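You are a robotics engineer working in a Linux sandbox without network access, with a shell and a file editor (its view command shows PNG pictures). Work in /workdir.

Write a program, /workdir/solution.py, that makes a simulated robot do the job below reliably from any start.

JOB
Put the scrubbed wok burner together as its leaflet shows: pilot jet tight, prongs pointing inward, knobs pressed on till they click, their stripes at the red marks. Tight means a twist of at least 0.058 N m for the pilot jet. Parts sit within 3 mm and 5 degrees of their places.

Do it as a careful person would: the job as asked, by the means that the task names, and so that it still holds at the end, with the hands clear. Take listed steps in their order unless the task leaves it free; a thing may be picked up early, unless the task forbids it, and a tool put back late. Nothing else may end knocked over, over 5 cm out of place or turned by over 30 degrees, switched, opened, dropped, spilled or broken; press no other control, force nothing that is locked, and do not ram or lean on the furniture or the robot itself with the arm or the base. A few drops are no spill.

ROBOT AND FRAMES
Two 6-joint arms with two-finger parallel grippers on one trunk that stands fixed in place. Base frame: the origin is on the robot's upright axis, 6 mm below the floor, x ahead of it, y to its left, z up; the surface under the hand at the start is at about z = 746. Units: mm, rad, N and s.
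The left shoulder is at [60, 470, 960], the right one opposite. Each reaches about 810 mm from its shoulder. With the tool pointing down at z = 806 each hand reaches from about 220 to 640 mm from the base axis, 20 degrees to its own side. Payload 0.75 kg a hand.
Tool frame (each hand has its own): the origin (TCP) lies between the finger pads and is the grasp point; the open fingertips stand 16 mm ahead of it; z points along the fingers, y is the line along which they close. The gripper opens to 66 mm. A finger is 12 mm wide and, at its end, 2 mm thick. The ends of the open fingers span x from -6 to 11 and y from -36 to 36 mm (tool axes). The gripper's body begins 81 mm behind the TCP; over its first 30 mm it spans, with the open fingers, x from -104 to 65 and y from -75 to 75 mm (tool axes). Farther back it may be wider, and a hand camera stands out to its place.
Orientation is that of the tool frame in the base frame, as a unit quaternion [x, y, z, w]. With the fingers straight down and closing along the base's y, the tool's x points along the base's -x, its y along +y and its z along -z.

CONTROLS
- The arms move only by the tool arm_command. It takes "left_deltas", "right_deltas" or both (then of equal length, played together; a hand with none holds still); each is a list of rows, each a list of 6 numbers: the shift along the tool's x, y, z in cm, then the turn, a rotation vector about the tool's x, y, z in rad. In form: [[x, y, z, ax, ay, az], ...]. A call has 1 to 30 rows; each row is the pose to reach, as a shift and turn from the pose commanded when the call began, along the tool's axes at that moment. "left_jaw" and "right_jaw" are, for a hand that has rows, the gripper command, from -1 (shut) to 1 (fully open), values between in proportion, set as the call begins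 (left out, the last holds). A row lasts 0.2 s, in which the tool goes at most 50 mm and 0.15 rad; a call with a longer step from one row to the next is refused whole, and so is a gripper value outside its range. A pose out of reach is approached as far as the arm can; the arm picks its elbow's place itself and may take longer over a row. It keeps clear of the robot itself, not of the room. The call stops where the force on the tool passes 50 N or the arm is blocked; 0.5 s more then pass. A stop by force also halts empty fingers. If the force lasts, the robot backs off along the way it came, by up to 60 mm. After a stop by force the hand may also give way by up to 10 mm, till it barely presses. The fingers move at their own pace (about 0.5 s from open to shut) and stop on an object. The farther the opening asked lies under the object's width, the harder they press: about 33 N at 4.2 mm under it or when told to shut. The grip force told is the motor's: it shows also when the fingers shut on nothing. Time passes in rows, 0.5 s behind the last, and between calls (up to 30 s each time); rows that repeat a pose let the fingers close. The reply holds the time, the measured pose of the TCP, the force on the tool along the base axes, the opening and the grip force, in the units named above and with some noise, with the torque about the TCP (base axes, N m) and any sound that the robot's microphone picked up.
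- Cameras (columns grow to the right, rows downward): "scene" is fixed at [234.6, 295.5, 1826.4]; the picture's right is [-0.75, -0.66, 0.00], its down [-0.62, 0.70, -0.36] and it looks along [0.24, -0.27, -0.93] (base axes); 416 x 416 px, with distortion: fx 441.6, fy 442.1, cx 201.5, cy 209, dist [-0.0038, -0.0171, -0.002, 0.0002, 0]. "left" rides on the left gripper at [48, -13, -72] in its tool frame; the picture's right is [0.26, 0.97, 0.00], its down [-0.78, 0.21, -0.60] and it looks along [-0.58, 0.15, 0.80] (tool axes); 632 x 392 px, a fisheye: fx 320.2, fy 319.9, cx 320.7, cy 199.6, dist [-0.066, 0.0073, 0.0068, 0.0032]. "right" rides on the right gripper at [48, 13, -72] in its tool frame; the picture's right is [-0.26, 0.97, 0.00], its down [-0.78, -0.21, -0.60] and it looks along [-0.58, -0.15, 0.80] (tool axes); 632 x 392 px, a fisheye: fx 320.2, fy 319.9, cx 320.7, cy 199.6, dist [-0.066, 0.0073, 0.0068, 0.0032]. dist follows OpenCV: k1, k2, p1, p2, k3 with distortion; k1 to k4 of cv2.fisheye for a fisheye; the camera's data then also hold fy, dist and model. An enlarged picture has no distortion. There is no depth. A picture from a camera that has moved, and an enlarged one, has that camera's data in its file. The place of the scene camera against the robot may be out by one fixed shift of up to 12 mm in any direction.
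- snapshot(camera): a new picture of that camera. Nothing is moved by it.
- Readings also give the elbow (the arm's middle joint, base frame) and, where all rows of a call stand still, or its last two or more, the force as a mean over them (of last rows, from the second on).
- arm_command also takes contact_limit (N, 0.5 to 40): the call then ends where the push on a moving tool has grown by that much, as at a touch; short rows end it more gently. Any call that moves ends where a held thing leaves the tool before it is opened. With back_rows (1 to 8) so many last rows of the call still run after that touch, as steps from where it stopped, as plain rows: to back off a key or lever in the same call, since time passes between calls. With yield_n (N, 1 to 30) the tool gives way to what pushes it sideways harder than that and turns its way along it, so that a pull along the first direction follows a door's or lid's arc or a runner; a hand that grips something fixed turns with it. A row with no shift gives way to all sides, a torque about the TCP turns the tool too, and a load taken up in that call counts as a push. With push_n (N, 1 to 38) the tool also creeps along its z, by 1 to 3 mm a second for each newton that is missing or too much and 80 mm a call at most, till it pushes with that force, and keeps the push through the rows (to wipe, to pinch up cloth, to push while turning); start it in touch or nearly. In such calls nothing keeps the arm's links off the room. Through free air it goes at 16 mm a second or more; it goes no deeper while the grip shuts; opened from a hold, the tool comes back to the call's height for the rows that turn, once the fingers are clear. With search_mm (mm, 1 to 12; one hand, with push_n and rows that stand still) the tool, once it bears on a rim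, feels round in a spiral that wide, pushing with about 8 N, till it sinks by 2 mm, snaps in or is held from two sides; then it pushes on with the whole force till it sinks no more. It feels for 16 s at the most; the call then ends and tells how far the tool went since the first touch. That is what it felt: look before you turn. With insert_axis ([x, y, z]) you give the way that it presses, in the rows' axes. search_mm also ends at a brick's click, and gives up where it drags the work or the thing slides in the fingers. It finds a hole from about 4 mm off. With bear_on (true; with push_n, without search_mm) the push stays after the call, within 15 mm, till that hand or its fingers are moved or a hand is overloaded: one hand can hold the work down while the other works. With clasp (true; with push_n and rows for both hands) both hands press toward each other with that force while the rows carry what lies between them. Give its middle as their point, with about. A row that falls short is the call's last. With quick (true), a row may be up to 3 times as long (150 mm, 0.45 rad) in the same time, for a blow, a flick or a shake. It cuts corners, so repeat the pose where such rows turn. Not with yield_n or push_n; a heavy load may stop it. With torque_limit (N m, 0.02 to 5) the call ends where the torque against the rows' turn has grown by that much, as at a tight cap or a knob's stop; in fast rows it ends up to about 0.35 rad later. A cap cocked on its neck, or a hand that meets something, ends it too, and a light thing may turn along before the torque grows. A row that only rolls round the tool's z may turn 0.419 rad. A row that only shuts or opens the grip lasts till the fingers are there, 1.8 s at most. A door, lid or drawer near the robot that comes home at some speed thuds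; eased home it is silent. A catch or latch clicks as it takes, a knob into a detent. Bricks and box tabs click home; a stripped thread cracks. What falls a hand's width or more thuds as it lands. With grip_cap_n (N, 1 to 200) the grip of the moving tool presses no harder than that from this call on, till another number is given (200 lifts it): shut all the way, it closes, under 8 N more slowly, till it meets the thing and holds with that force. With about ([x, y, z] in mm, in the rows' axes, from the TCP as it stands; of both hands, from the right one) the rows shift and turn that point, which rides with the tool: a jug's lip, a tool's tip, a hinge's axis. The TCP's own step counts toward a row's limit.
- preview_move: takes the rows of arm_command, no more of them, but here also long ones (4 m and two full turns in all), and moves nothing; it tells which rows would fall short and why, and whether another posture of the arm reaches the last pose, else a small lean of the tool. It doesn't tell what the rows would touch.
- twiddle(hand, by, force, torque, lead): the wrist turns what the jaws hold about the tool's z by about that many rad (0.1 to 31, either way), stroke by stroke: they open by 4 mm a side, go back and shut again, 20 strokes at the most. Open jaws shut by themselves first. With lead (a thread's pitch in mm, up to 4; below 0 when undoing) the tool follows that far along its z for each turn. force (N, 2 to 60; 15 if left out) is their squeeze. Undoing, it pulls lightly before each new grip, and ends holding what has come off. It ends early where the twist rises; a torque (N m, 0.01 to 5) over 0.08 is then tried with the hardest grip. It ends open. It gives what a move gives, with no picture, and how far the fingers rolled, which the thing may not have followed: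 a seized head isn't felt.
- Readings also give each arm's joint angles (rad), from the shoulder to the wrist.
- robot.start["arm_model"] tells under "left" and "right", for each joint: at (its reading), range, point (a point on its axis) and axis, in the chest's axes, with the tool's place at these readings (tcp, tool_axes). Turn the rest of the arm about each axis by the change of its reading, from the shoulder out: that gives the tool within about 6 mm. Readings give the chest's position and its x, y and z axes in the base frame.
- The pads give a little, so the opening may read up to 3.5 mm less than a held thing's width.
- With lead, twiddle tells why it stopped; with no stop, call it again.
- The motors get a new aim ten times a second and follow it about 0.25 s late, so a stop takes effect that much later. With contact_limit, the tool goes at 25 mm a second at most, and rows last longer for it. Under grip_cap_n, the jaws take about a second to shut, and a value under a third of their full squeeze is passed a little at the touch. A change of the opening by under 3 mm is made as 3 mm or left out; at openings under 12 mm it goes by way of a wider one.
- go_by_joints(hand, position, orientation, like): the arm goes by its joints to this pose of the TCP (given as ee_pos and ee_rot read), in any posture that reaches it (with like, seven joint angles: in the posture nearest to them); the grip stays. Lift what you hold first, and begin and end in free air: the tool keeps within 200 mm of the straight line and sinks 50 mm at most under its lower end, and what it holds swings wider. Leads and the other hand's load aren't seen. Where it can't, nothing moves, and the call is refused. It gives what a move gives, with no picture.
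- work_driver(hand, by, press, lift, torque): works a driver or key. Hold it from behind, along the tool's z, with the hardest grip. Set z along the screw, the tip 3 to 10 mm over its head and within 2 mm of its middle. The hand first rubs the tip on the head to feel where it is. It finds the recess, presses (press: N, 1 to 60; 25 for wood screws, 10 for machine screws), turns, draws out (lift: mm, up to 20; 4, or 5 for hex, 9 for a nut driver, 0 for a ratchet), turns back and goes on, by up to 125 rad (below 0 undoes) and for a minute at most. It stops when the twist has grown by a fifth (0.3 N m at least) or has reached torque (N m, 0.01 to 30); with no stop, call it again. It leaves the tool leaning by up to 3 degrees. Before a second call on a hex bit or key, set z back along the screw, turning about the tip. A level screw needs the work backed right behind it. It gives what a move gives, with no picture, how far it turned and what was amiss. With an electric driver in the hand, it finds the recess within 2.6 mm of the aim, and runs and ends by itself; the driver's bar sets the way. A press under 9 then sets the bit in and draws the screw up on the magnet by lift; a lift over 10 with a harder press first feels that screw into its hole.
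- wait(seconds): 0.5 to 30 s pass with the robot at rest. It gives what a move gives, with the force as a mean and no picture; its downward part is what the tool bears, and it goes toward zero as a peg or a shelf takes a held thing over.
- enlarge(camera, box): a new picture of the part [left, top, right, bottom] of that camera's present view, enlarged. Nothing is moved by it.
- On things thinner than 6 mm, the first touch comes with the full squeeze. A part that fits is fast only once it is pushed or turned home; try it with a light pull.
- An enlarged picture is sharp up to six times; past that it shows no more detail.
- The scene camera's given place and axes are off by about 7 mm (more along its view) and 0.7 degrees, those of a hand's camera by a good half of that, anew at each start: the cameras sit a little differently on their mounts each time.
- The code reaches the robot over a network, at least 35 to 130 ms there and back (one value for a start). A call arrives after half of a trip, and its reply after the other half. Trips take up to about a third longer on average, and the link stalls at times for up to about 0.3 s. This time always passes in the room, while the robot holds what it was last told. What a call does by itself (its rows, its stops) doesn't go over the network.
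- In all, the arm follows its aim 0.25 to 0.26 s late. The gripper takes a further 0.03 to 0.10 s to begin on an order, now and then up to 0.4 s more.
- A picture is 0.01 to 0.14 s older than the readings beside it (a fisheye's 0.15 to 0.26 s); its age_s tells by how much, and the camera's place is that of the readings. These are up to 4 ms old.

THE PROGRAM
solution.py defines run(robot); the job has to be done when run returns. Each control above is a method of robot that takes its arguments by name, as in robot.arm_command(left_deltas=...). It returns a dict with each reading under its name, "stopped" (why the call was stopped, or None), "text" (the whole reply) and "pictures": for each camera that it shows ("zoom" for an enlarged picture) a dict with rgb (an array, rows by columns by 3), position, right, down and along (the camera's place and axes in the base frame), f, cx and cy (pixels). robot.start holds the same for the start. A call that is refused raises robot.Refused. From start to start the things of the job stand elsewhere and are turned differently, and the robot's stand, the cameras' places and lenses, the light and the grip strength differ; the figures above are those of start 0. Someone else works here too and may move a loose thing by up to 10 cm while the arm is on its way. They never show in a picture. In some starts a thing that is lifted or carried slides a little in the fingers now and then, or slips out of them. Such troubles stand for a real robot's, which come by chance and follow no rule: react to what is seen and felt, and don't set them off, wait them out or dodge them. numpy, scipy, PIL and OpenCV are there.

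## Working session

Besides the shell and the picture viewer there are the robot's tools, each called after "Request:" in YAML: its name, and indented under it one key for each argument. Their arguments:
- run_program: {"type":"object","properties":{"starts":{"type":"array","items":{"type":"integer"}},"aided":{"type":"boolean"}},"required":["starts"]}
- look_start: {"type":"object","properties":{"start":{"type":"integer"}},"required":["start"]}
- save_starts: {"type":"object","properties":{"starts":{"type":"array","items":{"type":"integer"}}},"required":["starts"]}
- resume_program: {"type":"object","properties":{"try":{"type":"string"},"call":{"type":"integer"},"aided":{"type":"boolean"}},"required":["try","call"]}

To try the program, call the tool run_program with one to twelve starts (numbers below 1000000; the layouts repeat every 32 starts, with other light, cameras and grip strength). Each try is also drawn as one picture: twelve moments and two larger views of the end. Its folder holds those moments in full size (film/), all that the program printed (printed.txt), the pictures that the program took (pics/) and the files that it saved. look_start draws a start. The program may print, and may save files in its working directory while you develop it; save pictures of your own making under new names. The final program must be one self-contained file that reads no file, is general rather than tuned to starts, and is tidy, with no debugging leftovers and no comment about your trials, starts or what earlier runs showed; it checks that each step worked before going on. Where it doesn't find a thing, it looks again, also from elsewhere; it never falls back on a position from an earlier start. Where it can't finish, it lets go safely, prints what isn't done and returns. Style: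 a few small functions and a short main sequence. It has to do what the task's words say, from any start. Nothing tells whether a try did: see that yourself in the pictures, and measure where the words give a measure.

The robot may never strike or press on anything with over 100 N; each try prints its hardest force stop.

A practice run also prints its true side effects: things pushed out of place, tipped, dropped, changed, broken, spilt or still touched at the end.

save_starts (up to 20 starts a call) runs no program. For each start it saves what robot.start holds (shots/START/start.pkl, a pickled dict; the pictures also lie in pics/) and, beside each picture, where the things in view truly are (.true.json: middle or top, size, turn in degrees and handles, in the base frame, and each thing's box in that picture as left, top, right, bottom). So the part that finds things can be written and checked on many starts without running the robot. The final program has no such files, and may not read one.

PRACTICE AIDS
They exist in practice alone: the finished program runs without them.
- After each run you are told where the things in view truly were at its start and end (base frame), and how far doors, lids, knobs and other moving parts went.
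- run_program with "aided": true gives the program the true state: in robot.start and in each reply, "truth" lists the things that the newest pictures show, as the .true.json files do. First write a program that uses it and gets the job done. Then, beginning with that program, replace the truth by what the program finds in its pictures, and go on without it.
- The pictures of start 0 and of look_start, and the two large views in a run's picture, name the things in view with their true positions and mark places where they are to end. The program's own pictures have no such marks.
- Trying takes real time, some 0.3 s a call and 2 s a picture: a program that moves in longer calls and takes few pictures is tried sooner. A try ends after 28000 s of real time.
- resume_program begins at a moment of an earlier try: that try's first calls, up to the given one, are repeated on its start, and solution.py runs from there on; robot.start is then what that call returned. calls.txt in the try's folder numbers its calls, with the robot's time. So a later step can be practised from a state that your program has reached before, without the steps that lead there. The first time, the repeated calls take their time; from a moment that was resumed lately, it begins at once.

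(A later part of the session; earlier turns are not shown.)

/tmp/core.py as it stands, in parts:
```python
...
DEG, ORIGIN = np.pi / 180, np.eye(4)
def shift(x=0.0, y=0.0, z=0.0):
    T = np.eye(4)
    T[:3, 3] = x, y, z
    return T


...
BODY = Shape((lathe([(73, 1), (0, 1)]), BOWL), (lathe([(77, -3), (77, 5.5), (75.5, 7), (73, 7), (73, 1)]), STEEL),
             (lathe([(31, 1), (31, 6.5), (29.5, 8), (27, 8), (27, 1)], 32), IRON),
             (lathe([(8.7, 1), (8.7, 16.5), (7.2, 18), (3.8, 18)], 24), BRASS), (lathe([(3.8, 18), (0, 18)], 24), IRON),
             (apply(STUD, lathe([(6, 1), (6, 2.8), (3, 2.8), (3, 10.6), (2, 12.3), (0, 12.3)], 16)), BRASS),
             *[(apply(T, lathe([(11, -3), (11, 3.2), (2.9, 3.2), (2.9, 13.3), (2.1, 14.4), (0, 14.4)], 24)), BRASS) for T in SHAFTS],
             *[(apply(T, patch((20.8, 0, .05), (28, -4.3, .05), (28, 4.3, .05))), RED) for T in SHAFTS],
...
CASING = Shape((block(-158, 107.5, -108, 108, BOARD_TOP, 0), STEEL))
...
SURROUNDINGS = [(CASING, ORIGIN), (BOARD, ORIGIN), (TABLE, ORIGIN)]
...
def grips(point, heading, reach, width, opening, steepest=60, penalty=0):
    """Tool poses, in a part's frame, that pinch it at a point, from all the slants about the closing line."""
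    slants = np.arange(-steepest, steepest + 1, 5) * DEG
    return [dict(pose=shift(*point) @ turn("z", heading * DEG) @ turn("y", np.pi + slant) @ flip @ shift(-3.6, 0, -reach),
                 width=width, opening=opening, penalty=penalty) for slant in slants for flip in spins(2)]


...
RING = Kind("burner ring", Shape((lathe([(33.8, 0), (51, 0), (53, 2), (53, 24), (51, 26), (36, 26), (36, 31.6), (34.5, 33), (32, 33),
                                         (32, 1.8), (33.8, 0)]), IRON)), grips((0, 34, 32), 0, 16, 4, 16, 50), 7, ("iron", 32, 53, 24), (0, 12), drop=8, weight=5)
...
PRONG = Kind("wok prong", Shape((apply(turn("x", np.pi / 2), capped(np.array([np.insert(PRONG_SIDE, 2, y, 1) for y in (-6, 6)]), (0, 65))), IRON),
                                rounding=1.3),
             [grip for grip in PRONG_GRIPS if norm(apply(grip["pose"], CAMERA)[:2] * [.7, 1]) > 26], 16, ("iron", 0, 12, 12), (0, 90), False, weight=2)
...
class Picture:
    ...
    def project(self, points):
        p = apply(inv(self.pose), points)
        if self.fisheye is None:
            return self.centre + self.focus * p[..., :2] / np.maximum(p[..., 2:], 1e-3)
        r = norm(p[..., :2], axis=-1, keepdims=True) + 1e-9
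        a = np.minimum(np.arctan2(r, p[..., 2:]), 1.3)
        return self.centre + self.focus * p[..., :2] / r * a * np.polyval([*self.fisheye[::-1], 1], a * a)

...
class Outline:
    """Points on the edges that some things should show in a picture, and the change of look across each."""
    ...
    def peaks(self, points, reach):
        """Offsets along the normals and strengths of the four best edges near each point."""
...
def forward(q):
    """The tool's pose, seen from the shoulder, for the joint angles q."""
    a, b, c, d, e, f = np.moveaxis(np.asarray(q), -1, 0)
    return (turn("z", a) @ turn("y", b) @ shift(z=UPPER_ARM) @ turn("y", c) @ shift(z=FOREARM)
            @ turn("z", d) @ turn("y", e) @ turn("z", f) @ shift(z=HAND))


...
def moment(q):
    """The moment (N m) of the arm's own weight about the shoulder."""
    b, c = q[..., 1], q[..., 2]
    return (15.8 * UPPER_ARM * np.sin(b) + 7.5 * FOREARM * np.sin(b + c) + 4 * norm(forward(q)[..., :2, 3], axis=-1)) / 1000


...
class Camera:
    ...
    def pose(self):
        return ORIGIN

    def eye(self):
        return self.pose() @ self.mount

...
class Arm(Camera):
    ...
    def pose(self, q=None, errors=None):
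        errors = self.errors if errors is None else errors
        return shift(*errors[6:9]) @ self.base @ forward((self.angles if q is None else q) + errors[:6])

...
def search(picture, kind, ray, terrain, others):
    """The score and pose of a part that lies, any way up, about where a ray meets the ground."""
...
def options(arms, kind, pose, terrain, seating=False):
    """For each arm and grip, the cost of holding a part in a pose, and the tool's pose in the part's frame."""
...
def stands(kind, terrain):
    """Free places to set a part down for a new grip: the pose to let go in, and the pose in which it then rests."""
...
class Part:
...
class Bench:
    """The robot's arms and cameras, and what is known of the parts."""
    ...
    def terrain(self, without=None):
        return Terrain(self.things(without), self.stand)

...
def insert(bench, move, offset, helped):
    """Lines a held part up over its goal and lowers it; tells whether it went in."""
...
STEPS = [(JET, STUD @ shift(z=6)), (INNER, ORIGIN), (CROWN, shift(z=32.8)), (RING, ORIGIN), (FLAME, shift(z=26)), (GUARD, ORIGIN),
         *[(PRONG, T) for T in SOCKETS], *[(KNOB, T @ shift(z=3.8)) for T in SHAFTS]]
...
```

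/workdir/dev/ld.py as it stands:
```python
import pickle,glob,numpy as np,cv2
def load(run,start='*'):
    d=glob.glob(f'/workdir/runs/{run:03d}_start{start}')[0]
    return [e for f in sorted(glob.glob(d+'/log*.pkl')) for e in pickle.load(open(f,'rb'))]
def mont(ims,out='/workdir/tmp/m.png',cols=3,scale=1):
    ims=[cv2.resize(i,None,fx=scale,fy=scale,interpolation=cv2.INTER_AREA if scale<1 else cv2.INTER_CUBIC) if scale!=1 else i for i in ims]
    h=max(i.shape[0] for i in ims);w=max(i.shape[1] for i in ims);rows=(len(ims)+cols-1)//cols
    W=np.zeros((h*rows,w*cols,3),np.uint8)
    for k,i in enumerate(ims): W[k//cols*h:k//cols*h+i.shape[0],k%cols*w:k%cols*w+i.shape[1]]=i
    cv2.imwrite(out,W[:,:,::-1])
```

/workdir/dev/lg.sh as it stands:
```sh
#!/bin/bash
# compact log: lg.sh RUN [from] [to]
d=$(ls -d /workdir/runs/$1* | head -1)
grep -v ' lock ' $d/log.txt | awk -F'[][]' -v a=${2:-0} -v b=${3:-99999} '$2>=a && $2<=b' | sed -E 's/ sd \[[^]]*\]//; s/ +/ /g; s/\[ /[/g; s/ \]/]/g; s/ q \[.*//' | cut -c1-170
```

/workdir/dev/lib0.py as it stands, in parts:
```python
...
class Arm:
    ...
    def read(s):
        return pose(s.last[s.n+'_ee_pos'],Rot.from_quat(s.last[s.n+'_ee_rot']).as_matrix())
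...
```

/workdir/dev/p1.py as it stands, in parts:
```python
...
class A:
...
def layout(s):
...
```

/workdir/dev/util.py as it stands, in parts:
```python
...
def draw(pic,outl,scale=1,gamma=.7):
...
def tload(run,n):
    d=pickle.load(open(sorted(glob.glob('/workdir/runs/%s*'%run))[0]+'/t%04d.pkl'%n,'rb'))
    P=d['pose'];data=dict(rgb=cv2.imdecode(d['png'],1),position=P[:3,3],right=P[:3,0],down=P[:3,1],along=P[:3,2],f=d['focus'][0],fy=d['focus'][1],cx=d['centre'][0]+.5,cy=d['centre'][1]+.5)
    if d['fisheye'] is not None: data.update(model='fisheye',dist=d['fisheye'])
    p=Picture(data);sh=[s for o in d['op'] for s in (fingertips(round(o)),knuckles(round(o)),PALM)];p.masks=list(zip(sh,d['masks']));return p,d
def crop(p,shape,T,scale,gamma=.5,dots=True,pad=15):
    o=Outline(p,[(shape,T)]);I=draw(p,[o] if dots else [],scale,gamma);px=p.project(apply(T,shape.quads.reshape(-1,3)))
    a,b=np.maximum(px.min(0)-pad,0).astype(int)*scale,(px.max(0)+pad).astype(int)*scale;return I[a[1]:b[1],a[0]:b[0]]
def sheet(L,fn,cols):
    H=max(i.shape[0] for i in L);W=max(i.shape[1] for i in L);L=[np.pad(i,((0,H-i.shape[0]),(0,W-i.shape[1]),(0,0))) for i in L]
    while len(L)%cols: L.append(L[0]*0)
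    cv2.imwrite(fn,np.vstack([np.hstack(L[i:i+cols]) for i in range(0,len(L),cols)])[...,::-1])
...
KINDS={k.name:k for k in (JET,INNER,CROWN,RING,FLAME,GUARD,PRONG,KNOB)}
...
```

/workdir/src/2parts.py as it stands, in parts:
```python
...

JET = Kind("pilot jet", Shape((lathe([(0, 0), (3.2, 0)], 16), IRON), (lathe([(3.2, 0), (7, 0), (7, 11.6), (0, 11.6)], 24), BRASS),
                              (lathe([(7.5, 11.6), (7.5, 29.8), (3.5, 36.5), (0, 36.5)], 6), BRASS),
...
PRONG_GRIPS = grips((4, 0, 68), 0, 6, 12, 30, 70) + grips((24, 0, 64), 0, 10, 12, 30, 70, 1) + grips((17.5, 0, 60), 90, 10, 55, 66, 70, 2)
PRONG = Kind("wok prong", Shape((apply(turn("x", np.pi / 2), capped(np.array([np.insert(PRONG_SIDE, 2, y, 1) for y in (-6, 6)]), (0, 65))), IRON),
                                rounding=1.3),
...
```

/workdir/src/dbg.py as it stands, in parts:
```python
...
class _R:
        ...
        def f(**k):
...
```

View /tmp/m.png

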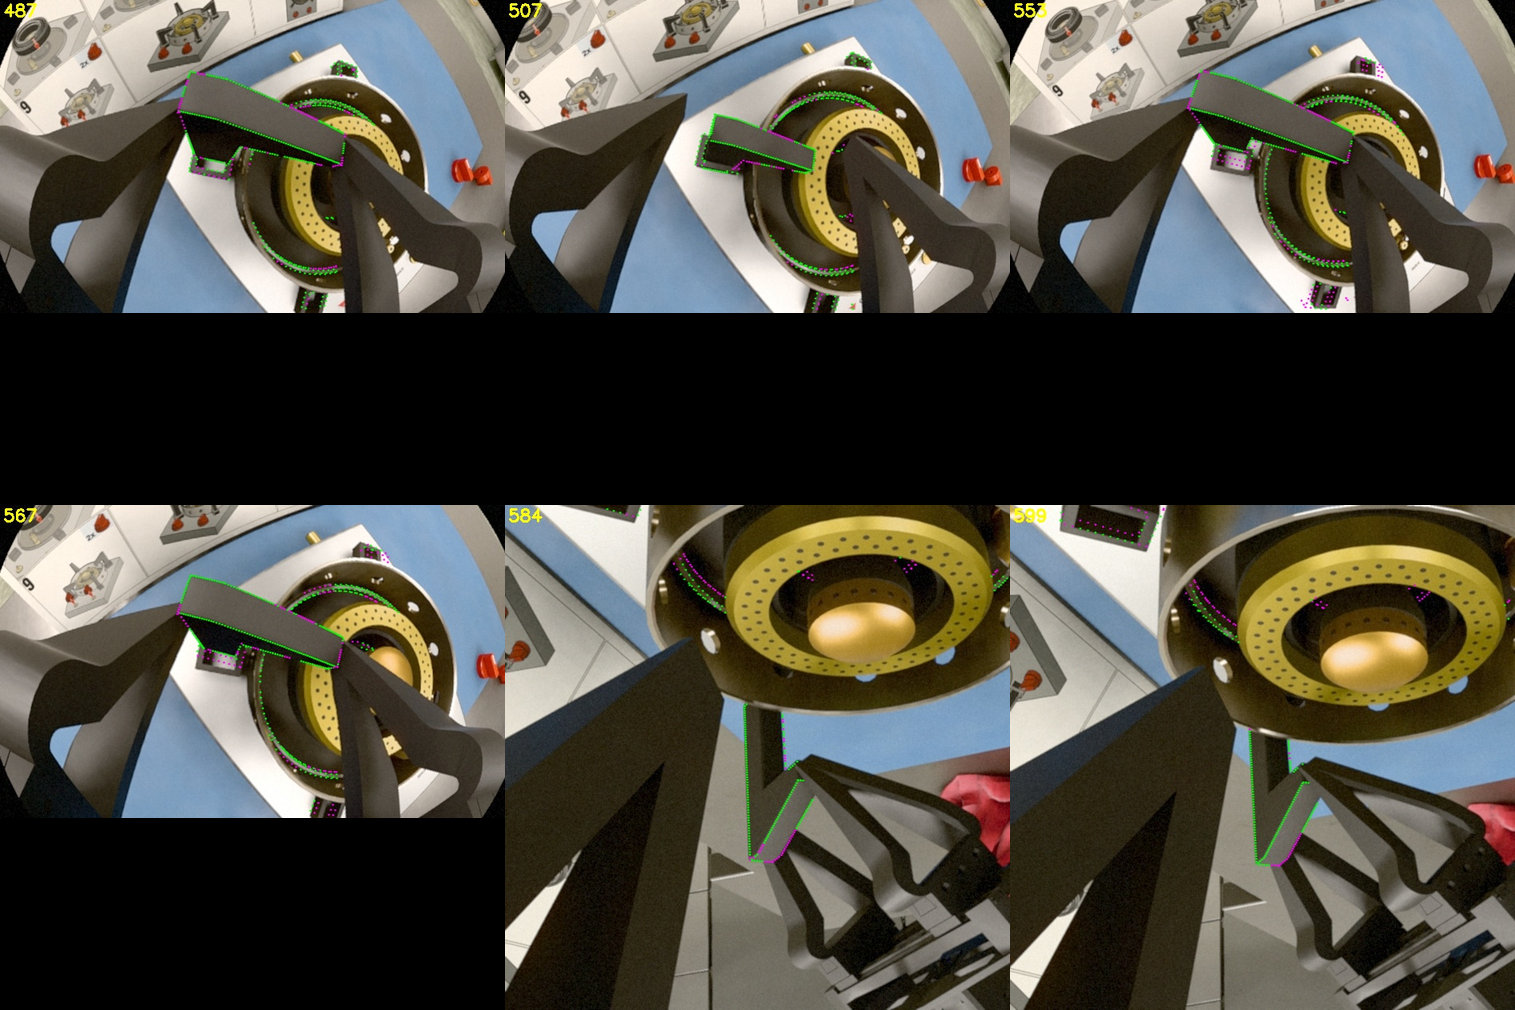

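```bash
cd /workdir && dev/lg.sh 032_start9 55 170 | grep -v 'KEPT' | sed -E 's/pilot jet/J/' | cut -c1-150; dev/lg.sh 032_start5 207 232 | cut -c1-150;  dev/lg.sh 032_start13 370 396 | cut -c1-150; cd runs/032_start9; ls o00[5-9]* o01*
```

```text
[57] track J 0.66 moved [0.2 -0.7 -0.8 0.2 -3.6 -0.9] at [-190.4 -212.2 -49.2] t92.9 truth[1.3 0.3 0.2] t90
[57] seated n=0 False [247. -55.2 92.9 0.]
[57] pick J right slant 60 up w 14 op 65.9 cost 4.0 last [-64. -0. 6.] time 93.3 real 128
[60] track J 0.78 moved [0.1 1.2 -1.3 1.6 1.2 1.] at [-190. -210.8 -51.1] t90.9 truth[1.2 -0.8 1.5] t90
[67] lower n=5 False F 2.0/1.2 [0.3 0.4 0.3] [0.3 0.2 0.2]
[69] jaws n=1 0 0.0 25.6
[69] MISHAP the grip missed the J
[76] track J 0.06 moved [-1.4 4.5 -0.1 1.8 2.5 -1.3] at [-191.8 -206.6 -52.3] t87.9 truth[-32.1 64. 0.5] t92
[85] search J 0.78 [-227.2 -144.4 -49.] t91 truth[1.1 -0.3 -1.6] t92
[88] track J 0.63 moved [-0.2 -0.5 -1. -4.6 0.3 -1.6] at [-227.8 -145.1 -48.8] t94.8 truth[1.3 0.1 -0.5] t92
[88] seated n=0 False [218.8 -54.8 94.8 0.]
[88] pick J right slant 60 up w 14 op 65.9 cost 4.1 last [-64. -0. 6.] time 145.3 real 179
[91] track J 0.74 moved [0.9 1.1 -0.9 -0.2 3.6 0.8] at [-226.6 -143.8 -50.4] t92.8 truth[0.4 -1. 0.4] t92
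[98] lower n=5 False F 1.0/1.5 [-0.1 -0.8 -0.6] [0. 0.1 -0.3]
[100] jaws n=1 0 13.6 33.1
[102] track J 0.62 moved [-0.4 0.1 0.5 0.8 -0.3 -0.1] at [-228.7 -143.6 -36.6] t91.9 truth[0.4 -1.5 0.2] t92
[102] place J right slant 60 up w 14 op 13.6 cost 4.1 last [-64. -0. 6.] time 166.1 real 196
[103] !! stopped in row 5 (right hand): the held thing left the tool; the commanded pose is now the measured one ['stopped in row 5 (right hand): the 
[104] MISHAP the right arm was stopped
[111] track J 0.00 moved [-0.1 -0. -0. 0. 0. -0.] at [-228.8 -143.7 -36.6] t91.9 truth[-3.4 79.7 -12.8] t90
[118] search J 0.81 [-253.5 -28.9 -48.5] t92 truth[1.1 -0.7 -0.7] t90
[121] track J 0.68 moved [0.4 0.4 -0.5 1. -0. 1.2] at [-253.4 -28.7 -48.7] t93.1 truth[0.7 -1.1 -0.2] t90
[121] seated n=0 False [191.6 -54.7 93.1 0.]
[121] pick J right slant 65 up w 14 op 65.9 cost 4.2 last [-64. 0. 6.] time 201.5 real 235
[124] track J 0.74 moved [0.8 -0.5 -0.8 -2.5 -0.4 -1.4] at [-252.2 -29. -50.3] t90.7 truth[-0.1 -0.6 0.6] t90
[130] lower n=4 False F 0.4/1.0 [-0.9 0.1 -0.2] [0.1 0.1 -0.1]
[132] jaws n=1 0 13.4 32.8
[134] track J 0.66 moved [-0.8 -0.2 0.1 -0.4 0.4 -1.] at [-255.3 -30.9 -42.] t89.8 truth[-0.4 -1. -0.1] t89
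[134] place J right slant 65 up w 14 op 13.4 cost 4.2 last [-64. 0. 6.] time 220.6 real 252
[137] track J 0.61 moved [-0. -0.8 0.3 -0.4 -1.2 0.5] at [-64.5 -0.6 23.] t0.9 truth[1.1 -0.1 -1.1] t1
[142] lower n=4 False F 0.3/0.9 [0.3 -0.6 -0.9] [-0.7 0.2 -0.]
[145] feel n=3 True F 1.9 [-64.6 -0.1 6.2]
[146] lower n=1 True F 4.7/0.9 [-0.3 0.2 3.1] [0.3 -0.4 -0.3]
[148] track J 0.63 moved [-0.1 -0.1 0.3 0.4 -0.1 0.3] at [-64.4 0. 6.5] t0.7 truth[0.8 -0.5 -0.6] t0
[148] insert n=12 True [0.4 0.5 0.7 0.]
[151] track J 0.60 moved [-0.5 0.2 0. 0.5 2.6 0.8] at [-65.4 0.4 6.] t2.6 truth[0.7 -0.9 -0.1] t0
[151] seated n=0 True [1.5 0. 2.6 0.]
[164] lower n=7 False F 0.6/1.7 [0.1 0. -2.2] [0.3 0.3 0.4]
[167] jaws n=1 0 14.0 9.2
[168] !! stopped in row 19 (left hand): the held thing left the tool; the commanded pose is now the measured one ['stopped in row 19 (left hand): the 
[169] MISHAP the left arm was stopped
[207] KEPT
[207] STEP inner burner
[210] track inner burner 0.88 moved [-1.1 0.5 -0.3 0.1 0.1 0.2] at [-88.2 -195.9 -45.] t0.2 truth[-1.1 0.2 0.] t0
[210] seated n=0 False [214.8 -45. 0.2 0.]
[210] pick inner burner right slant 35 up w 42 op 65.6 cost 2.3 last [0. 0. 0.] time 357.8 real 528
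[213] track inner burner 0.01 moved [-0.8 1. 0.5 0. 0. -0.] at [-89. -194.9 -44.5] t0.1 truth[70.6 26.8 -0.5] t0
[213] MISHAP the inner burner is no longer there
[213] KEPT
[218] track inner burner 0.01 moved [4.7 1.7 -1. 1. 0.4 0.5] at [-83.7 -193.9 -46.] t1.0 truth[65.2 26.1 1.] t0
[228] search inner burner 0.78 [-16.6 -168.1 -44.8] t0 truth[-1.7 -0. -0.2] t0
[231] track inner burner 0.87 moved [-0.2 0.5 -0.2 0.2 -0.5 -0.9] at [-16.5 -167.5 -45.] t0.7 truth[-1.6 -0.5 0.] t0
[231] seated n=0 False [168.4 -45. 0.7 0.]
[231] pick inner burner right slant 35 up w 42 op 65.6 cost 2.3 last [0. 0. 0.] time 388.8 real 561
[378] lower n=11 False F -2.9/-3.4 [-0.5 0.6 0.3] [-0.8 0.8 0.8]
[380] track burner ring 0.78 moved [2.2 -1.3 -2.3 2.2 1.1 0.] at [1. -0.2 4.3] t2.1 truth[-0.9 0.6 -1.8] t3
[380] insert n=16 True [1. 4.3 2.1 0.]
[383] track burner ring 0.51 moved [-1.7 3.8 1.8 7.7 0.7 1.6] at [-2. 6.1 2.] t7.7 truth[2.3 -2.8 -1.3] t0
[383] seated n=0 False [6.4 2. 7.7 0.]
[386] track burner ring 0.69 moved [2.5 -0.3 0.1 -7.6 -0.5 -3.3] at [0.8 3.6 2.] t0.2 truth[-0.2 -2.5 -1.5] t0
[386] seated n=0 False [3.6 2. 0.2 0.]
[386] MISHAP the burner ring is out of reach
[386] KEPT
[395] track burner ring 0.75 moved [-0.1 -3.7 -1.4 -0. -0.1 -0.5] at [0.7 -0.2 0.6] t0.1 truth[-0.1 1.3 -0.1] t0
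[395] seated n=0 True [0.7 0.6 0.1 0.]
[395] KEPT
[395] STEP flame ring
o0057.jpg
o0060.jpg
o0076.jpg
o0085.jpg
o0088.jpg
o0091.jpg
o0102.jpg
o0111.jpg
o0118.jpg
o0121.jpg
o0124.jpg
o0134.jpg
o0137.jpg
o0148.jpg
o0151.jpg
```

```bash
cd /workdir && dev/lg.sh 032_start13 810 975 | grep -v 'KEPT' | sed -E 's/wok prong/P/' | cut -c1-150 | head -60; cd runs/032_start13; ls o08[5-9]* o09[0-3]* | tr '\n' ' '
```

```text
[810] track P 0.90 moved [12.3 -4.9 -0.4 -0.4 -0.1 -1.8] at [-133.6 173.8 -45.4] t0.5 truth[-11.1 5.4 0.4] t0
[810] seated n=0 False [319.6 -45.4 0.5 136.8]
[810] pick P left slant 10 down w 12 op 64.7 cost 21.8 stand [-71.4 71.4 -0.] time 1210.4 real 1714
[813] track P 0.86 moved [0.5 -0.4 -0.6 0.3 -0.1 -0.1] at [-133. 173.6 -46.1] t0.3 truth[-11.6 5.8 1.] t0
[820] lower n=5 False F 0.8/1.4 [-0. 0. 0.2] [-0.1 0.1 0.2]
[822] jaws n=1 0 11.7 32.8
[824] track P 0.71 moved [0.1 0.2 0.1 -0.4 -0.3 0.1] at [-132.7 173.9 -20.9] t0.6 truth[-11.7 5.4 1.8] t1
[824] place P left slant 11 down w 12 op 11.7 cost 21.8 stand [-71.4 71.4 -0.] time 1227.5 real 1731
[830] track P 0.57 moved [0.2 1.3 0.2 0.4 0.7 -0.3] at [-72. 73.6 59.4] t0.8 truth[-8.9 4.5 0.3] t0
[837] lower n=6 False F -0.9/-1.0 [-0.7 0.7 -0.6] [0.5 0.7 -0.2]
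[840] feel n=3 True F 1.0 [-71.8 72.9 7.7]
[844] lower n=4 True F 2.2/-1.0 [-0.6 1.4 2.2] [0.5 0.5 -0.1]
[846] track P 0.72 moved [0.4 0. 0.3 -0.2 -0.1 0.1] at [-71.5 72.8 -0.4] t0.5 truth[-9.4 4.1 0.3] t0
[846] insert n=17 True [1.4 -0.4 0.5 0.]
[849] track P 0.71 moved [0.5 0.8 -0.4 -0.1 -0.1 -0.4] at [-71. 72. -0.4] t0.2 truth[-9.6 4.5 0.4] t0
[849] seated n=0 False [202.1 -0.4 0.2 0.4]
[854] track P 0.92 moved [-0.1 0.6 -0. 0.1 -0.3 0.4] at [-70.8 72.7 -0.3] t0.4 truth[-9.5 3.9 0.4] t0
[854] seated n=0 False [202.5 -0.3 0.4 0.]
[854] pick P right slant 55 down w 55 op 66.0 cost 14.8 last [71.4 -71.4 0.] time 1272.7 real 1785
[857] track P 0.87 moved [-0.2 -0.1 -0.3 -0.3 0.2 0.] at [-71.1 72.4 -0.7] t0.4 truth[-9.3 4. 0.8] t0
[865] lower n=6 False F 1.3/0.9 [-0.1 0.1 0.7] [-0.3 0.4 0.]
[867] jaws n=1 0 54.6 32.9
[869] track P 0.75 moved [-0.1 2.1 0.2 6. -7.2 -4.5] at [-79.1 63.3 59.7] t9.2 truth[-7.8 3.7 1.1] t7
[869] place P right slant 45 down w 55 op 54.6 cost 14.8 last [71.4 -71.4 0.] time 1288.8 real 1802
[873] track P 0.78 moved [-0.4 -1. 0. -1.5 1. -0.7] at [52.1 -88.4 30.1] t2.4 truth[-4.4 8.2 1.] t5
[879] lower n=4 False F -3.1/-3.9 [0.3 1.1 -4.9] [2.2 -4.6 -0.8]
[883] feel n=4 True F 2.2 [71.9 -71.6 8.5]
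[884] lower n=1 True F 0.5/-3.9 [0.5 -0.1 11.5] [3.1 -4.6 -1.4]
[886] track P 0.74 moved [-0.2 0.4 1. 0. 0.4 -0.7] at [71.2 -72.1 8.] t5.6 truth[-3.1 9.5 0.4] t3
[886] insert n=15 False [0.7 8. 5.6 2.5]
[888] track P 0.69 moved [-0.2 0. -0.6 4.1 -4.2 -2.5] at [64.1 -81.8 60.1] t7.4 truth[-2.4 10.2 0.3] t4
[901] lower n=11 False F -2.3/-3.8 [-1. -0.1 -1.] [5.4 -10.4 -2.1]
[904] feel n=3 False F 7.6 [71.1 -72.4 12.5]
[906] track P 0.74 moved [0.1 0.3 0.7 -0.8 1.3 1.1] at [69.9 -72. 13.3] t10.4 truth[-2.4 10.2 0.3] t8
[906] insert n=20 False [1.7 13.3 10.4 1.4]
[908] track P 0.77 moved [0.1 -0. -0.3 0.2 -0.4 0.6] at [46.7 -90.7 34.8] t0.7 truth[-2.3 9.5 0.3] t2
[911] track P 0.46 moved [-0.2 -0. -1.2 -1.9 3.2 4.3] at [45.1 -91.1 33.3] t3.0 truth[-3.1 7.5 -10.5] t3
[925] lower n=12 True F 2.5/-4.2 [-0.1 0.5 -5.7] [2.6 -4.2 -0.8]
[926] feel n=1 False F 7.3 [71.3 -71.3 11.4]
[928] track P 0.75 moved [0.4 -0.1 1.2 -0. -0.7 -2.1] at [71.5 -71.5 16.] t5.7 truth[-3.4 9.7 0.6] t5
[931] track P 0.66 moved [0.8 0.1 0. -0.6 0.8 3.4] at [72.3 -70.9 15.9] t4.7 truth[-4.2 9.6 -0.4] t5
[931] insert n=25 False [1. 15.9 4.7 0.]
[933] track P 0.77 moved [-0.5 0.1 -0.3 1.1 -1.9 -1.4] at [65.7 -81.4 60.5] t3.9 truth[-4. 9.1 0.9] t2
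[934] track P 0.84 moved [-0.3 -0.2 0.4 -0.7 1.1 1.1] at [64.8 -81.9 60.8] t2.6 truth[-3.7 9.3 0.6] t2
[944] lower n=8 True F 0.4/-3.6 [0.2 0.3 4.4] [3. -5.3 -0.5]
[948] feel n=4 True F 2.7 [69.8 -71.9 8.1]
[949] lower n=1 True F -0.5/-3.6 [-1.7 -0.4 10.1] [2.8 -5.6 -0.8]
[951] track P 0.76 moved [-0.3 -0.1 -0.7 1. -1.2 -1.8] at [71.5 -71.8 16.1] t8.5 truth[-2.5 10.8 2.1] t7
[952] track P 0.66 moved [0.7 0.1 0.3 -1. 1.3 2.4] at [71.8 -71.7 16.2] t7.0 truth[-3.2 9.7 1.8] t7
[952] insert n=21 False [0.5 16.2 7. 0.5]
[954] track P 0.77 moved [-0.1 0.6 0.5 0.7 -1.4 -2.1] at [60.1 -83.9 38.4] t1.7 truth[-4.1 8.9 -1.2] t0
[957] track P 0.63 moved [-0.4 -0.4 0.3 -0.7 1.2 2.] at [59.4 -84.4 38.6] t0.4 truth[-3.8 9.3 -0.5] t0
[968] lower n=9 True F 0.2/-3.4 [-0.7 0.2 -4.7] [2.1 -4.7 -0.6]
[969] feel n=1 False F 8.7 [74.9 -73.9 16.5]
[971] track P 0.74 moved [-0.2 -0.1 -0.3 0.5 -0.2 -3.1] at [73.7 -75.7 17.2] t6.2 truth[-2.3 11. -0.3] t6
[972] track P 0.65 moved [1.5 0.9 -0.6 -0.7 0.3 3.1] at [75.7 -74.3 16.6] t5.7 truth[-3.8 10.1 0.4] t6
[972] insert n=20 False [5.1 16.6 5.7 1.1]
[974] track P 0.76 moved [-0.9 -0. -0.2 0.9 -1.1 -1.4] at [63.3 -80.6 62.5] t3.3 truth[-4.1 8.3 0.8] t2
[975] track P 0.63 moved [-0.6 -1.7 1.1 -0.7 1. 1.4] at [62.3 -82.4 63.5] t2.1 truth[-3.6 10. 0.7] t2
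o0854.jpg o0857.jpg o0869.jpg o0873.jpg o0886.jpg o0888.jpg o0906.jpg o0908.jpg o0911.jpg o0928.jpg o0931.jpg o0933.jpg o0934.jpg 
```

```bash
cd /workdir/dev && cat > p4.py <<'E'
from p1 import *
def setup(s,upto):
    W,P=layout(s);b=Bench.__new__(Bench);b.arms=[A('L',W),A('R',W)];b.stand=W;b.parts=[Part(k,T) for k,T in P]
    for kind,seat in STEPS[:upto]:
        p=[p for p in b.parts if p.kind is kind and p.seat is None][0];p.pose=p.seat=seat
    return b
def show(tag,kind,c,n=6):
    G=len(kind.grips)
    print('  ',tag,' '.join('%s%02d%s%s%.1f'%('LR'[k//G],round(np.degrees(np.arccos(-kind.grips[k%G]['pose'][2,2]))),'u' if kind.grips[k%G]['pose'][2,0]>0 else 'd','.~=#'[kind.grips[k%G]['penalty']],c[k]) for k in np.argsort(c)[:n] if np.isfinite(c[k])))
if __name__=='__main__':
  for a in sys.argv[1:]:
    s,k=map(int,a.split(':'));b=setup(s,k);kind,seat=STEPS[k];p=[p for p in b.parts if p.kind is kind and p.seat is None][0];t=b.terrain(p)
    print(s,kind.name,p.pose[:3,3],'axis',p.pose[:3,2],'dist seat',[round(norm((seat-x.base)[:2,3])) for x in b.arms],'pick',[round(norm((p.pose-x.base)[:2,3])) for x in b.arms])
    show('take',kind,options(b.arms,kind,p.pose,t)[0]);se=options(b.arms,kind,shift(z=kind.drop)@seat,t,True)[0];show('seat',kind,se)
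    if kind is PRONG:
        for put,_ in stands(kind,t):
            c=options(b.arms,kind,put,t)[0]
            if np.isfinite(c+se).any(): show('retake %s'%put[:2,3],kind,np.where(np.isfinite(se),c,np.inf))
E
OMP_NUM_THREADS=1 python p4.py 2:0 3:0 20:0 6:7 8:7 30:7 26:2 27:5 27:6 27:7 31:5 31:9 0:7 9:7 13:7 4:7 20:7
```

```text
2 pilot jet [-122.9 -126.9  -38. ] axis [-1.  -0.2  0. ] dist seat [660, 637] pick [717, 504]
   take 
   seat R20u.0.0 R20u.0.0 R25u.0.1 R25u.0.1 L25u.0.3 L25u.0.3
3 pilot jet [-188.8 -151.   -50. ] axis [-0.1 -1.   0. ] dist seat [655, 630] pick [692, 434]
   take 
   seat R20u.0.0 R20u.0.0 R25u.0.1 R25u.0.1 L25u.0.2 L25u.0.2
20 pilot jet [-130.  -141.4  -37. ] axis [0.9 0.4 0. ] dist seat [631, 640] pick [711, 496]
   take 
   seat L20u.0.0 L20u.0.0 L25u.0.1 R25u.0.1 R25u.0.1 L25u.0.1
6 wok prong [-146.   230.5  -45. ] axis [0. 0. 1.] dist seat [810, 763] pick [483, 875]
   take L00d.0.0 L05d.0.1 L05u.0.2 L10d.0.3 L00u.0.5 L15d.0.8
   seat R60u=7.0 R60d=8.1 R55d=8.2
   retake [ 71.4 -71.4] R60u=7.0 R60d=8.1 R55d=8.2
8 wok prong [-146.   230.5  -45. ] axis [0. 0. 1.] dist seat [817, 770] pick [461, 827]
   take L05u.-0.1 L00u.-0.0 L00d.0.0 L05d.0.1 L05d.0.1 L10d.0.3
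   seat R60u=6.9 R65u=7.6 R70u=8.9 R65d=9.2 R60d=9.7 R70d=10.6
   retake [ 71.4 -71.4] R60u=6.9 R65u=7.5 R70u=8.9 R65d=9.2 R60d=9.7 R70d=10.6
30 wok prong [-146.   230.5  -45. ] axis [0. 0. 1.] dist seat [814, 784] pick [461, 842]
   take L05u.-0.1 L00u.-0.0 L00d.0.0 L05d.0.1 L05d.0.1 L10d.0.3
   seat R70u=12.0 R70d=14.1
   retake [ 71.4 -71.4] R70u=12.0 R70d=14.1
26 flame crown [ 120.3 -178.9  -44.5] axis [0. 0. 1.] dist seat [649, 736] pick [859, 728]
   take 
   seat L25u.0.1 L25u.0.1 L30u.0.3 L30u.0.3 L35u.0.5 L35u.0.5
27 wind guard [ 21.1 256.4 -45. ] axis [0. 0. 1.] dist seat [825, 690] pick [701, 875]
   take L30d.1.3 L25u.1.8 L35d.1.9 L25d.2.0 L25d.2.1 L30u.2.3
   seat R25u.0.2 R30u.0.3 R35u.0.5 R25u.0.7 R40u.0.8 R40u.1.1
27 wok prong [-146.   178.5  -45. ] axis [0. 0. 1.] dist seat [837, 789] pick [598, 709]
   take L20d.0.7 L10d.0.8 L15d.0.8 L25d.1.0 L30d.1.3 L15u~1.4
   seat 
27 wok prong [-146.   230.5  -45. ] axis [0. 0. 1.] dist seat [926, 715] pick [568, 751]
   take L05u.-0.1 L00u.0.0 L05d.0.1 L10d.0.3 L00d.0.3 L05u~0.5
   seat R45u=2.4 R50u=3.2 R45d=3.8 R55u=4.0 R50d=4.7 R60u=4.8
   retake [ 71.4 -71.4] R45u=2.4 R50u=3.2 R45d=3.8 R55u=4.0 R50d=4.7 R60u=4.8
   retake [-71.4  71.4] R40d=3.6 R45d=4.8 R50d=8.0
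   retake [-71.4 -71.4] R45u=7.4 R50u=7.6 R45d=9.0 R50d=9.1 R55u=9.2 R55d=10.2
31 wind guard [ 32.9 235.7 -45. ] axis [0. 0. 1.] dist seat [773, 676] pick [647, 850]
   take L10u.-0.1 L10u.-0.1 L05u.-0.1 L05u.-0.1 L15u.-0.1 L15u.-0.1
   seat R20u.0.0 R25u.0.1 R30u.0.3 R20u.0.4 R25u.0.4 R35u.0.5
31 wok prong [-146.   334.5  -45. ] axis [0. 0. 1.] dist seat [785, 578] pick [443, 818]
   take L05u.-0.1 L00u.-0.0 L00d.0.0 L05d.0.1 L05d.0.1 L10d.0.3
   seat R10d.0.3 R15d.0.5 R05d.0.6 R20d.0.7 R20u~0.8 R05u.0.8
   retake [-71.4 -71.4] R10d.0.3 R15d.0.5 R05d.0.6 R20d.0.7 R20u~0.8 R05u.0.8
   retake [-71.4 -71.4] R10u=1.8 R00d.1.8 R05u~2.2 R00u.2.3 R15d=2.8 R20d=4.4
0 wok prong [-146.   230.5  -45. ] axis [0. 0. 1.] dist seat [770, 789] pick [414, 851]
   take L05u.-0.1 L00u.-0.0 L00d.0.0 L05d.0.1 L05d.0.1 L10d.0.3
   seat L50d~6.5 L55d~7.4
   retake [ 71.4 -71.4] L50d~6.5 L55d~7.4
9 wok prong [-146.   230.5  -45. ] axis [0. 0. 1.] dist seat [820, 742] pick [489, 855]
   take L00d.0.0 L05u.0.0 L05d.0.1 L00u.0.3 L10d.0.3 L05d.0.6
   seat R50d=5.4 R55u=5.8 R55d=6.1
   retake [ 71.4 -71.4] R50d=5.4 R55u=5.8 R55d=6.1
   retake [-71.4  71.4] R55u=4.8 R55d=7.5
13 wok prong [-146.   230.5  -45. ] axis [0. 0. 1.] dist seat [808, 760] pick [451, 821]
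   take L05u.-0.1 L00u.-0.0 L00d.0.0 L05d.0.1 L05d.0.1 L10d.0.3
   seat R55u=4.9 R60u=5.0 R60d=6.7 R65u=7.0 R55d=7.6 R65d=8.3
   retake [ 71.4 -71.4] R55u=4.9 R60u=5.0 R60d=6.7 R65u=6.9 R55d=7.6 R65d=8.3
   retake [-71.4  71.4] R55u=6.2 R55d=6.3
4 wok prong [-146.   230.5  -45. ] axis [0. 0. 1.] dist seat [760, 708] pick [409, 820]
   take L05u.-0.1 L00u.-0.0 L00d.0.0 L05d.0.1 L05d.0.1 L10d.0.3
   seat R40d=3.5 R45d=4.2 L50d~4.8 R50u=5.0 R50d=5.7 L45d~6.7
   retake [ 71.4 -71.4] R40d=3.5 R45d=4.2 L50d~4.8 R50u=5.0 R50d=5.7 L45d~6.7
   retake [-71.4  71.4] R50u=3.4 R45d=4.2 R50d=4.8 R40d=7.7 L55d~7.8 R70d=9.5
20 wok prong [-146.   230.5  -45. ] axis [0. 0. 1.] dist seat [774, 701] pick [410, 778]
   take L05u.-0.1 L00u.-0.0 L00d.0.0 L05d.0.1 L05d.0.1 L10d.0.3
   seat R45u=2.8 R40d=3.3 R45d=4.2 R50u=4.2 R35d=4.3 R50d=5.4
   retake [ 71.4 -71.4] R45u=2.8 R40d=3.3 R45d=4.2 R50u=4.2 R35d=4.3 R50d=5.4
   retake [-71.4  71.4] R35d=3.0 R45u=3.3 R40d=3.4 R45d=4.4 R50u=5.5 R50d=6.5
   retake [-71.4 -71.4] R35d=6.8 R40d=8.7
```

```bash
cd /workdir/dev && ls ../runs/032_start13 | grep -v '^[okt][0-9]'; cat > s2.py <<'E'
from util import *
for d in sorted(glob.glob('/workdir/runs/03[12]*')):
    try: S=pickle.load(open(d+'/sends.pkl','rb'))
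    except Exception as e: print(d,'none');continue
    log=open(d+'/log.txt').read();last={};o=[]
    for s in S:
        p=last.get(s['arm']);last[s['arm']]=s
        if p is None or s['load']<1.5 or 'travel' not in s['by'] or 'travel' in p['by']: continue
        m=moment(p['q'])+s['load']*norm(forward(p['q'])[:2,3])/1000
        st='BLOCK' if re.search(r'\[%d\] !!.*blocked'%(s['n']-1),log) else 'SLIP' if re.search(r'\[%d\] !!.*left the'%(s['n']-1),log) else ''
        o.append('%.0fN:%.1f(lag%d)%s'%(s['load'],m,1000*(p['q']-p['aim'])[1],st))
    print(d[-10:],' '.join(o))
E
python s2.py
```

```text
calls.txt
film
film.png
log.txt
pics
printed.txt
sends.pkl
solution.py
start.pkl
031_start1 
31_start12 4N:10.8(lag56) 3N:9.6(lag45) 3N:10.2(lag45) 2N:8.3(lag38) 2N:10.2(lag53) 2N:8.8(lag42) 2N:10.7(lag52)
031_start5 
031_start7 4N:10.8(lag114)BLOCK 4N:10.8(lag59) 3N:9.6(lag50) 3N:10.3(lag45) 2N:9.3(lag48) 2N:8.9(lag35) 2N:6.8(lag25) 2N:6.1(lag21)
032_start0 5N:11.4(lag56)BLOCK 5N:10.8(lag54)SLIP 5N:10.7(lag54) 5N:8.1(lag60)SLIP
032_start1 5N:11.5(lag55)BLOCK 5N:11.5(lag59)BLOCK 5N:11.2(lag54)SLIP
32_start13 5N:11.1(lag57) 3N:10.0(lag47) 3N:10.1(lag53) 2N:9.3(lag49) 2N:10.6(lag52) 2N:10.6(lag44) 2N:10.6(lag46) 2N:10.6(lag51) 2N:8.6(lag41) 2N:10.6(lag51)
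32_start21 5N:11.2(lag59)BLOCK 5N:11.0(lag56)BLOCK 5N:10.7(lag55)BLOCK
032_start5 5N:11.3(lag61)BLOCK
032_start9 
```

```bash
cd /workdir/dev && cat > /tmp/a.py <<'E'
import sys;sys.path.insert(0,'/workdir/dev')
from util import *
L=[]
for run,n in (('032_start1',334),('032_start1',389),('032_start0',401),('032_start0',466)):
    p,d=tload(run,n);L.append(crop(p,RING.shape,d['result'][1],2,.45,False,0))
sheet(L,'/tmp/m.png',2)
E
python /tmp/a.py; ../dev/lg.sh 032_start5 310 362 | cut -c1-150 | grep -v KEPT; ../dev/lg.sh 032_start13 341 372 | cut -c1-150
```

```text
[310] track burner ring 0.82 moved [-1.7 0.3 -0.4 0.3 0.3 1.3] at [139. -329.7 -44.7] t0.4 truth[-1.9 -0.9 0.2] t0
[310] seated n=0 False [357.8 -44.7 0.4 0.]
[310] pick burner ring right slant 35 up w 4 op 65.9 cost 1.1 last [-0. 0. -0.] time 520.4 real 739
[313] track burner ring 0.80 moved [0.3 0.5 0.1 -0.3 -0. 0.1] at [139.3 -329.2 -44.6] t0.6 truth[-2.1 -1.5 0.1] t0
[318] lower n=3 False F 0.5/0.8 [0.4 0.6 -0.7] [-0.1 -0.1 -0.3]
[320] lower n=2 True F 3.7/0.8 [4. 1.5 5.6] [0.4 -0.6 -0.3]
[322] jaws n=1 0 3.2 30.1
[325] !! stopped in row 2 (right hand): the held thing left the tool; the commanded pose is now the measured one ['stopped in row 2 (right hand): the 
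[326] MISHAP the right arm was stopped
[331] track burner ring 0.05 moved [-5.7 -2.1 1.3 0.9 -3.5 0.4] at [134.6 -331.1 -43.2] t4.0 truth[-35.8 -8. -1.3] t0
[340] search burner ring 0.87 [101.7 -338.7 -44.6] t1 truth[-3.8 -0.6 0.1] t0
[343] track burner ring 0.86 moved [-1.1 -0.2 -0.2 0.3 -0.1 0.2] at [100.7 -338.9 -44.8] t0.6 truth[-2.8 -0.4 0.3] t0
[343] seated n=0 False [353.5 -44.8 0.6 0.]
[343] pick burner ring right slant 35 up w 4 op 65.9 cost 1.1 last [0. -0. -0.] time 562.9 real 790
[346] track burner ring 0.87 moved [-0.4 0.6 0.1 -0.2 0.2 0.2] at [100.2 -338.3 -44.7] t0.5 truth[-2.4 -1. 0.2] t0
[352] lower n=4 False F 0.3/0.7 [-0.2 -0.4 0.5] [0.1 0.4 0.3]
[355] lower n=3 True F 5.4/0.7 [0.6 0.1 5.4] [0.4 -0. -0.]
[357] jaws n=1 0 3.8 30.3
[359] track burner ring 0.86 moved [-1.3 0.5 -1.8 0.2 2.1 -0.8] at [77.8 -345.1 -41.4] t2.6 truth[-2.1 -1.4 -0.1] t3
[359] place burner ring right slant 36 up w 4 op 3.0 cost 1.1 last [0. -0. -0.] time 581.8 real 818
[360] !! stopped in row 5 (right hand): the arm was blocked; the commanded pose is now the measured one ['stopped in row 5 (right hand): the arm was b
[361] MISHAP the right arm was stopped
[341] track burner ring 0.78 moved [1.9 -0.5 -0.3 0.1 0.1 -1.4] at [117.8 -340.9 -45.] t0.6 truth[-3.8 0.6 0.5] t0
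[341] seated n=0 False [360.7 -45. 0.6 0.]
[341] pick burner ring right slant 50 up w 4 op 66.0 cost 3.8 last [0. 0. 0.] time 599.6 real 808
[344] track burner ring 0.82 moved [-0.2 -0.1 -0.7 -0.1 0.6 -5.7] at [117.4 -341. -45.7] t0.1 truth[-3.6 0.7 1.2] t0
[351] lower n=5 False F 1.8/1.4 [-0.4 0.5 -0.6] [0. 0. 0.1]
[353] lower n=2 True F 4.7/1.4 [1.1 0.6 6.4] [0.3 -0. 0.2]
[355] jaws n=1 0 4.2 33.3
[360] track burner ring 0.82 moved [-2.3 -1.9 -2.9 4.1 2.1 -3.2] at [40.1 -373.9 -40.9] t5.4 truth[-2.9 0.8 0.4] t6
[360] place burner ring right slant 49 up w 4 op 4.2 cost 3.8 last [0. 0. 0.] time 623.7 real 845
[365] track burner ring 0.37 moved [-2.9 -1. 1.4 -5.7 -0.3 0.5] at [-2.9 -3.4 64.9] t5.6 truth[-3.6 2.2 -12.3] t18
```

View /tmp/m.png

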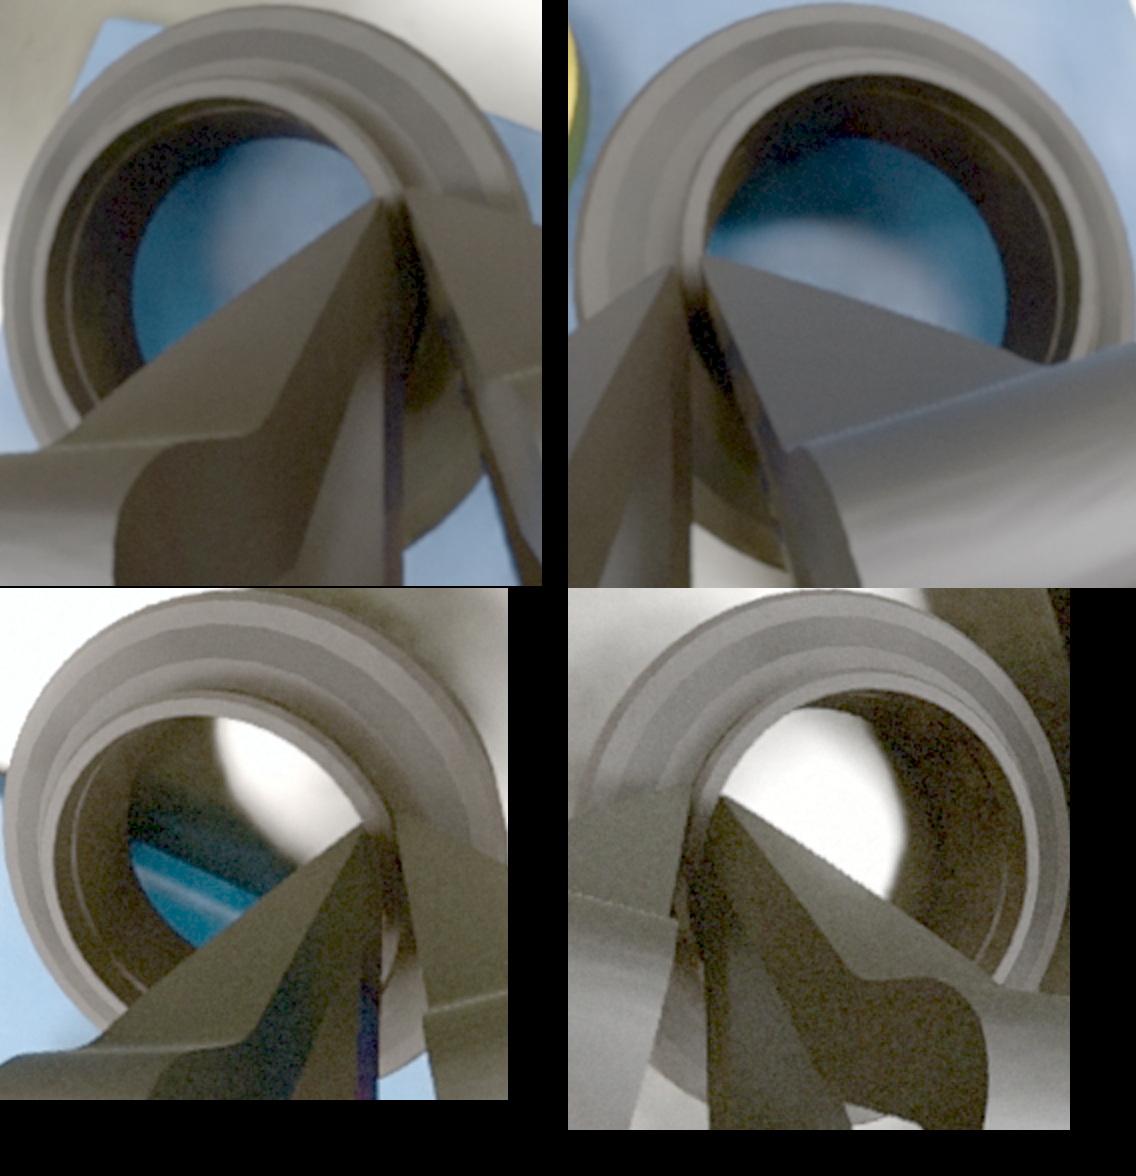

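```bash
cd /workdir
cd dev && cat > c1.py <<'E'
from util import *
L=[]
for run in ('032_start0','032_start1','032_start5','032_start21','031_start7','031_start12'):
    log=open('/workdir/runs/%s/log.txt'%run).read()
    ns=[int(m[1]) for m in re.finditer(r'\[(\d+)\] +lock (0\.[789]\d)',log)]
    for n in ns[::max(1,len(ns)//10)]:
        try: p,d=tload(run,n)
        except Exception: continue
        if 'others' in d: L.append((p,[(BODY,ORIGIN),*SURROUNDINGS[1:],*[(KINDS[k].shape,T) for k,T in d['others']],(KINDS[d['kind']].shape,d['result'][1])]))
print(len(L))
rows={}
for p,ot in L:
    o=Outline(p,[(CASING,ORIGIN)],ot,1500)
    if not len(o.points): continue
    pl,st=o.peaks(o.points,10);now=p.project(o.points);gap=pl[:,0]-(now*o.normal).sum(1);eye=p.pose[:3,3]
    sl=np.stack([((p.project(o.points+.01*e)-now)*o.normal).sum(1)*100 for e in np.eye(3)],1)
    for P,g,s,J in zip(o.points,gap,st[:,0],sl):
        for nm,ax,v in (('x0',0,-158),('x1',0,107.5),('y0',1,-108),('y1',1,108)):
            if abs(P[ax]-v)<.01 and s>.6 and (abs(P[2])<.01 or abs(P[2]+45)<.01):
                rows.setdefault((nm,round(P[2]),'face' if (eye[ax]-v)*v>0 else 'sil'),[]).append((g/J[ax],J[2]/J[ax]))
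for k in sorted(rows):
    r=np.array(rows[k]);print(k,len(r),np.percentile(r[:,0],[10,25,50,75,90]),'by slope',[ (round(float(np.median(c[:,1])),1),round(float(np.median(c[:,0])),1)) for c in np.array_split(r[np.argsort(r[:,1])],4)])
sheet([draw(p,[Outline(p,[(CASING,ORIGIN)],ot,200)]) for p,ot in L[2::8]][:6],'/tmp/m.png',3)
E
OMP_NUM_THREADS=1 python c1.py
```

```text
43
('x0', 0, 'sil') 516 [-0.26  0.07  1.73  2.23  2.32] by slope [(-0.9, 2.2), (-0.6, 2.0), (-0.4, 0.7), (-0.2, -0.1)]
('x1', 0, 'sil') 1571 [0.01 0.62 0.9  1.19 1.5 ] by slope [(0.3, 1.2), (0.6, 0.9), (0.7, 0.9), (1.3, 0.3)]
('y0', 0, 'face') 268 [-1.9  -1.88 -1.84 -1.79 -1.75] by slope [(0.6, -1.8), (0.6, -1.8), (0.7, -1.8), (0.7, -1.9)]
('y0', 0, 'sil') 1628 [-0.36 -0.17  0.06  0.24  0.46] by slope [(-0.8, 0.2), (-0.7, 0.1), (-0.6, -0.0), (-0.5, -0.2)]
('y1', -45, 'face') 83 [-1.77 -1.7  -1.61 -1.51 -1.39] by slope [(-0.7, -1.7), (-0.7, -1.7), (-0.7, -1.6), (-0.7, -1.5)]
('y1', 0, 'face') 129 [1.13 1.17 1.2  1.22 1.23] by slope [(-0.8, 1.2), (-0.8, 1.2), (-0.8, 1.2), (-0.7, 1.1)]
('y1', 0, 'sil') 2289 [-0.86 -0.57 -0.2   0.04  0.28] by slope [(0.2, -0.2), (0.7, -0.6), (0.7, -0.1), (0.9, -0.1)]
```

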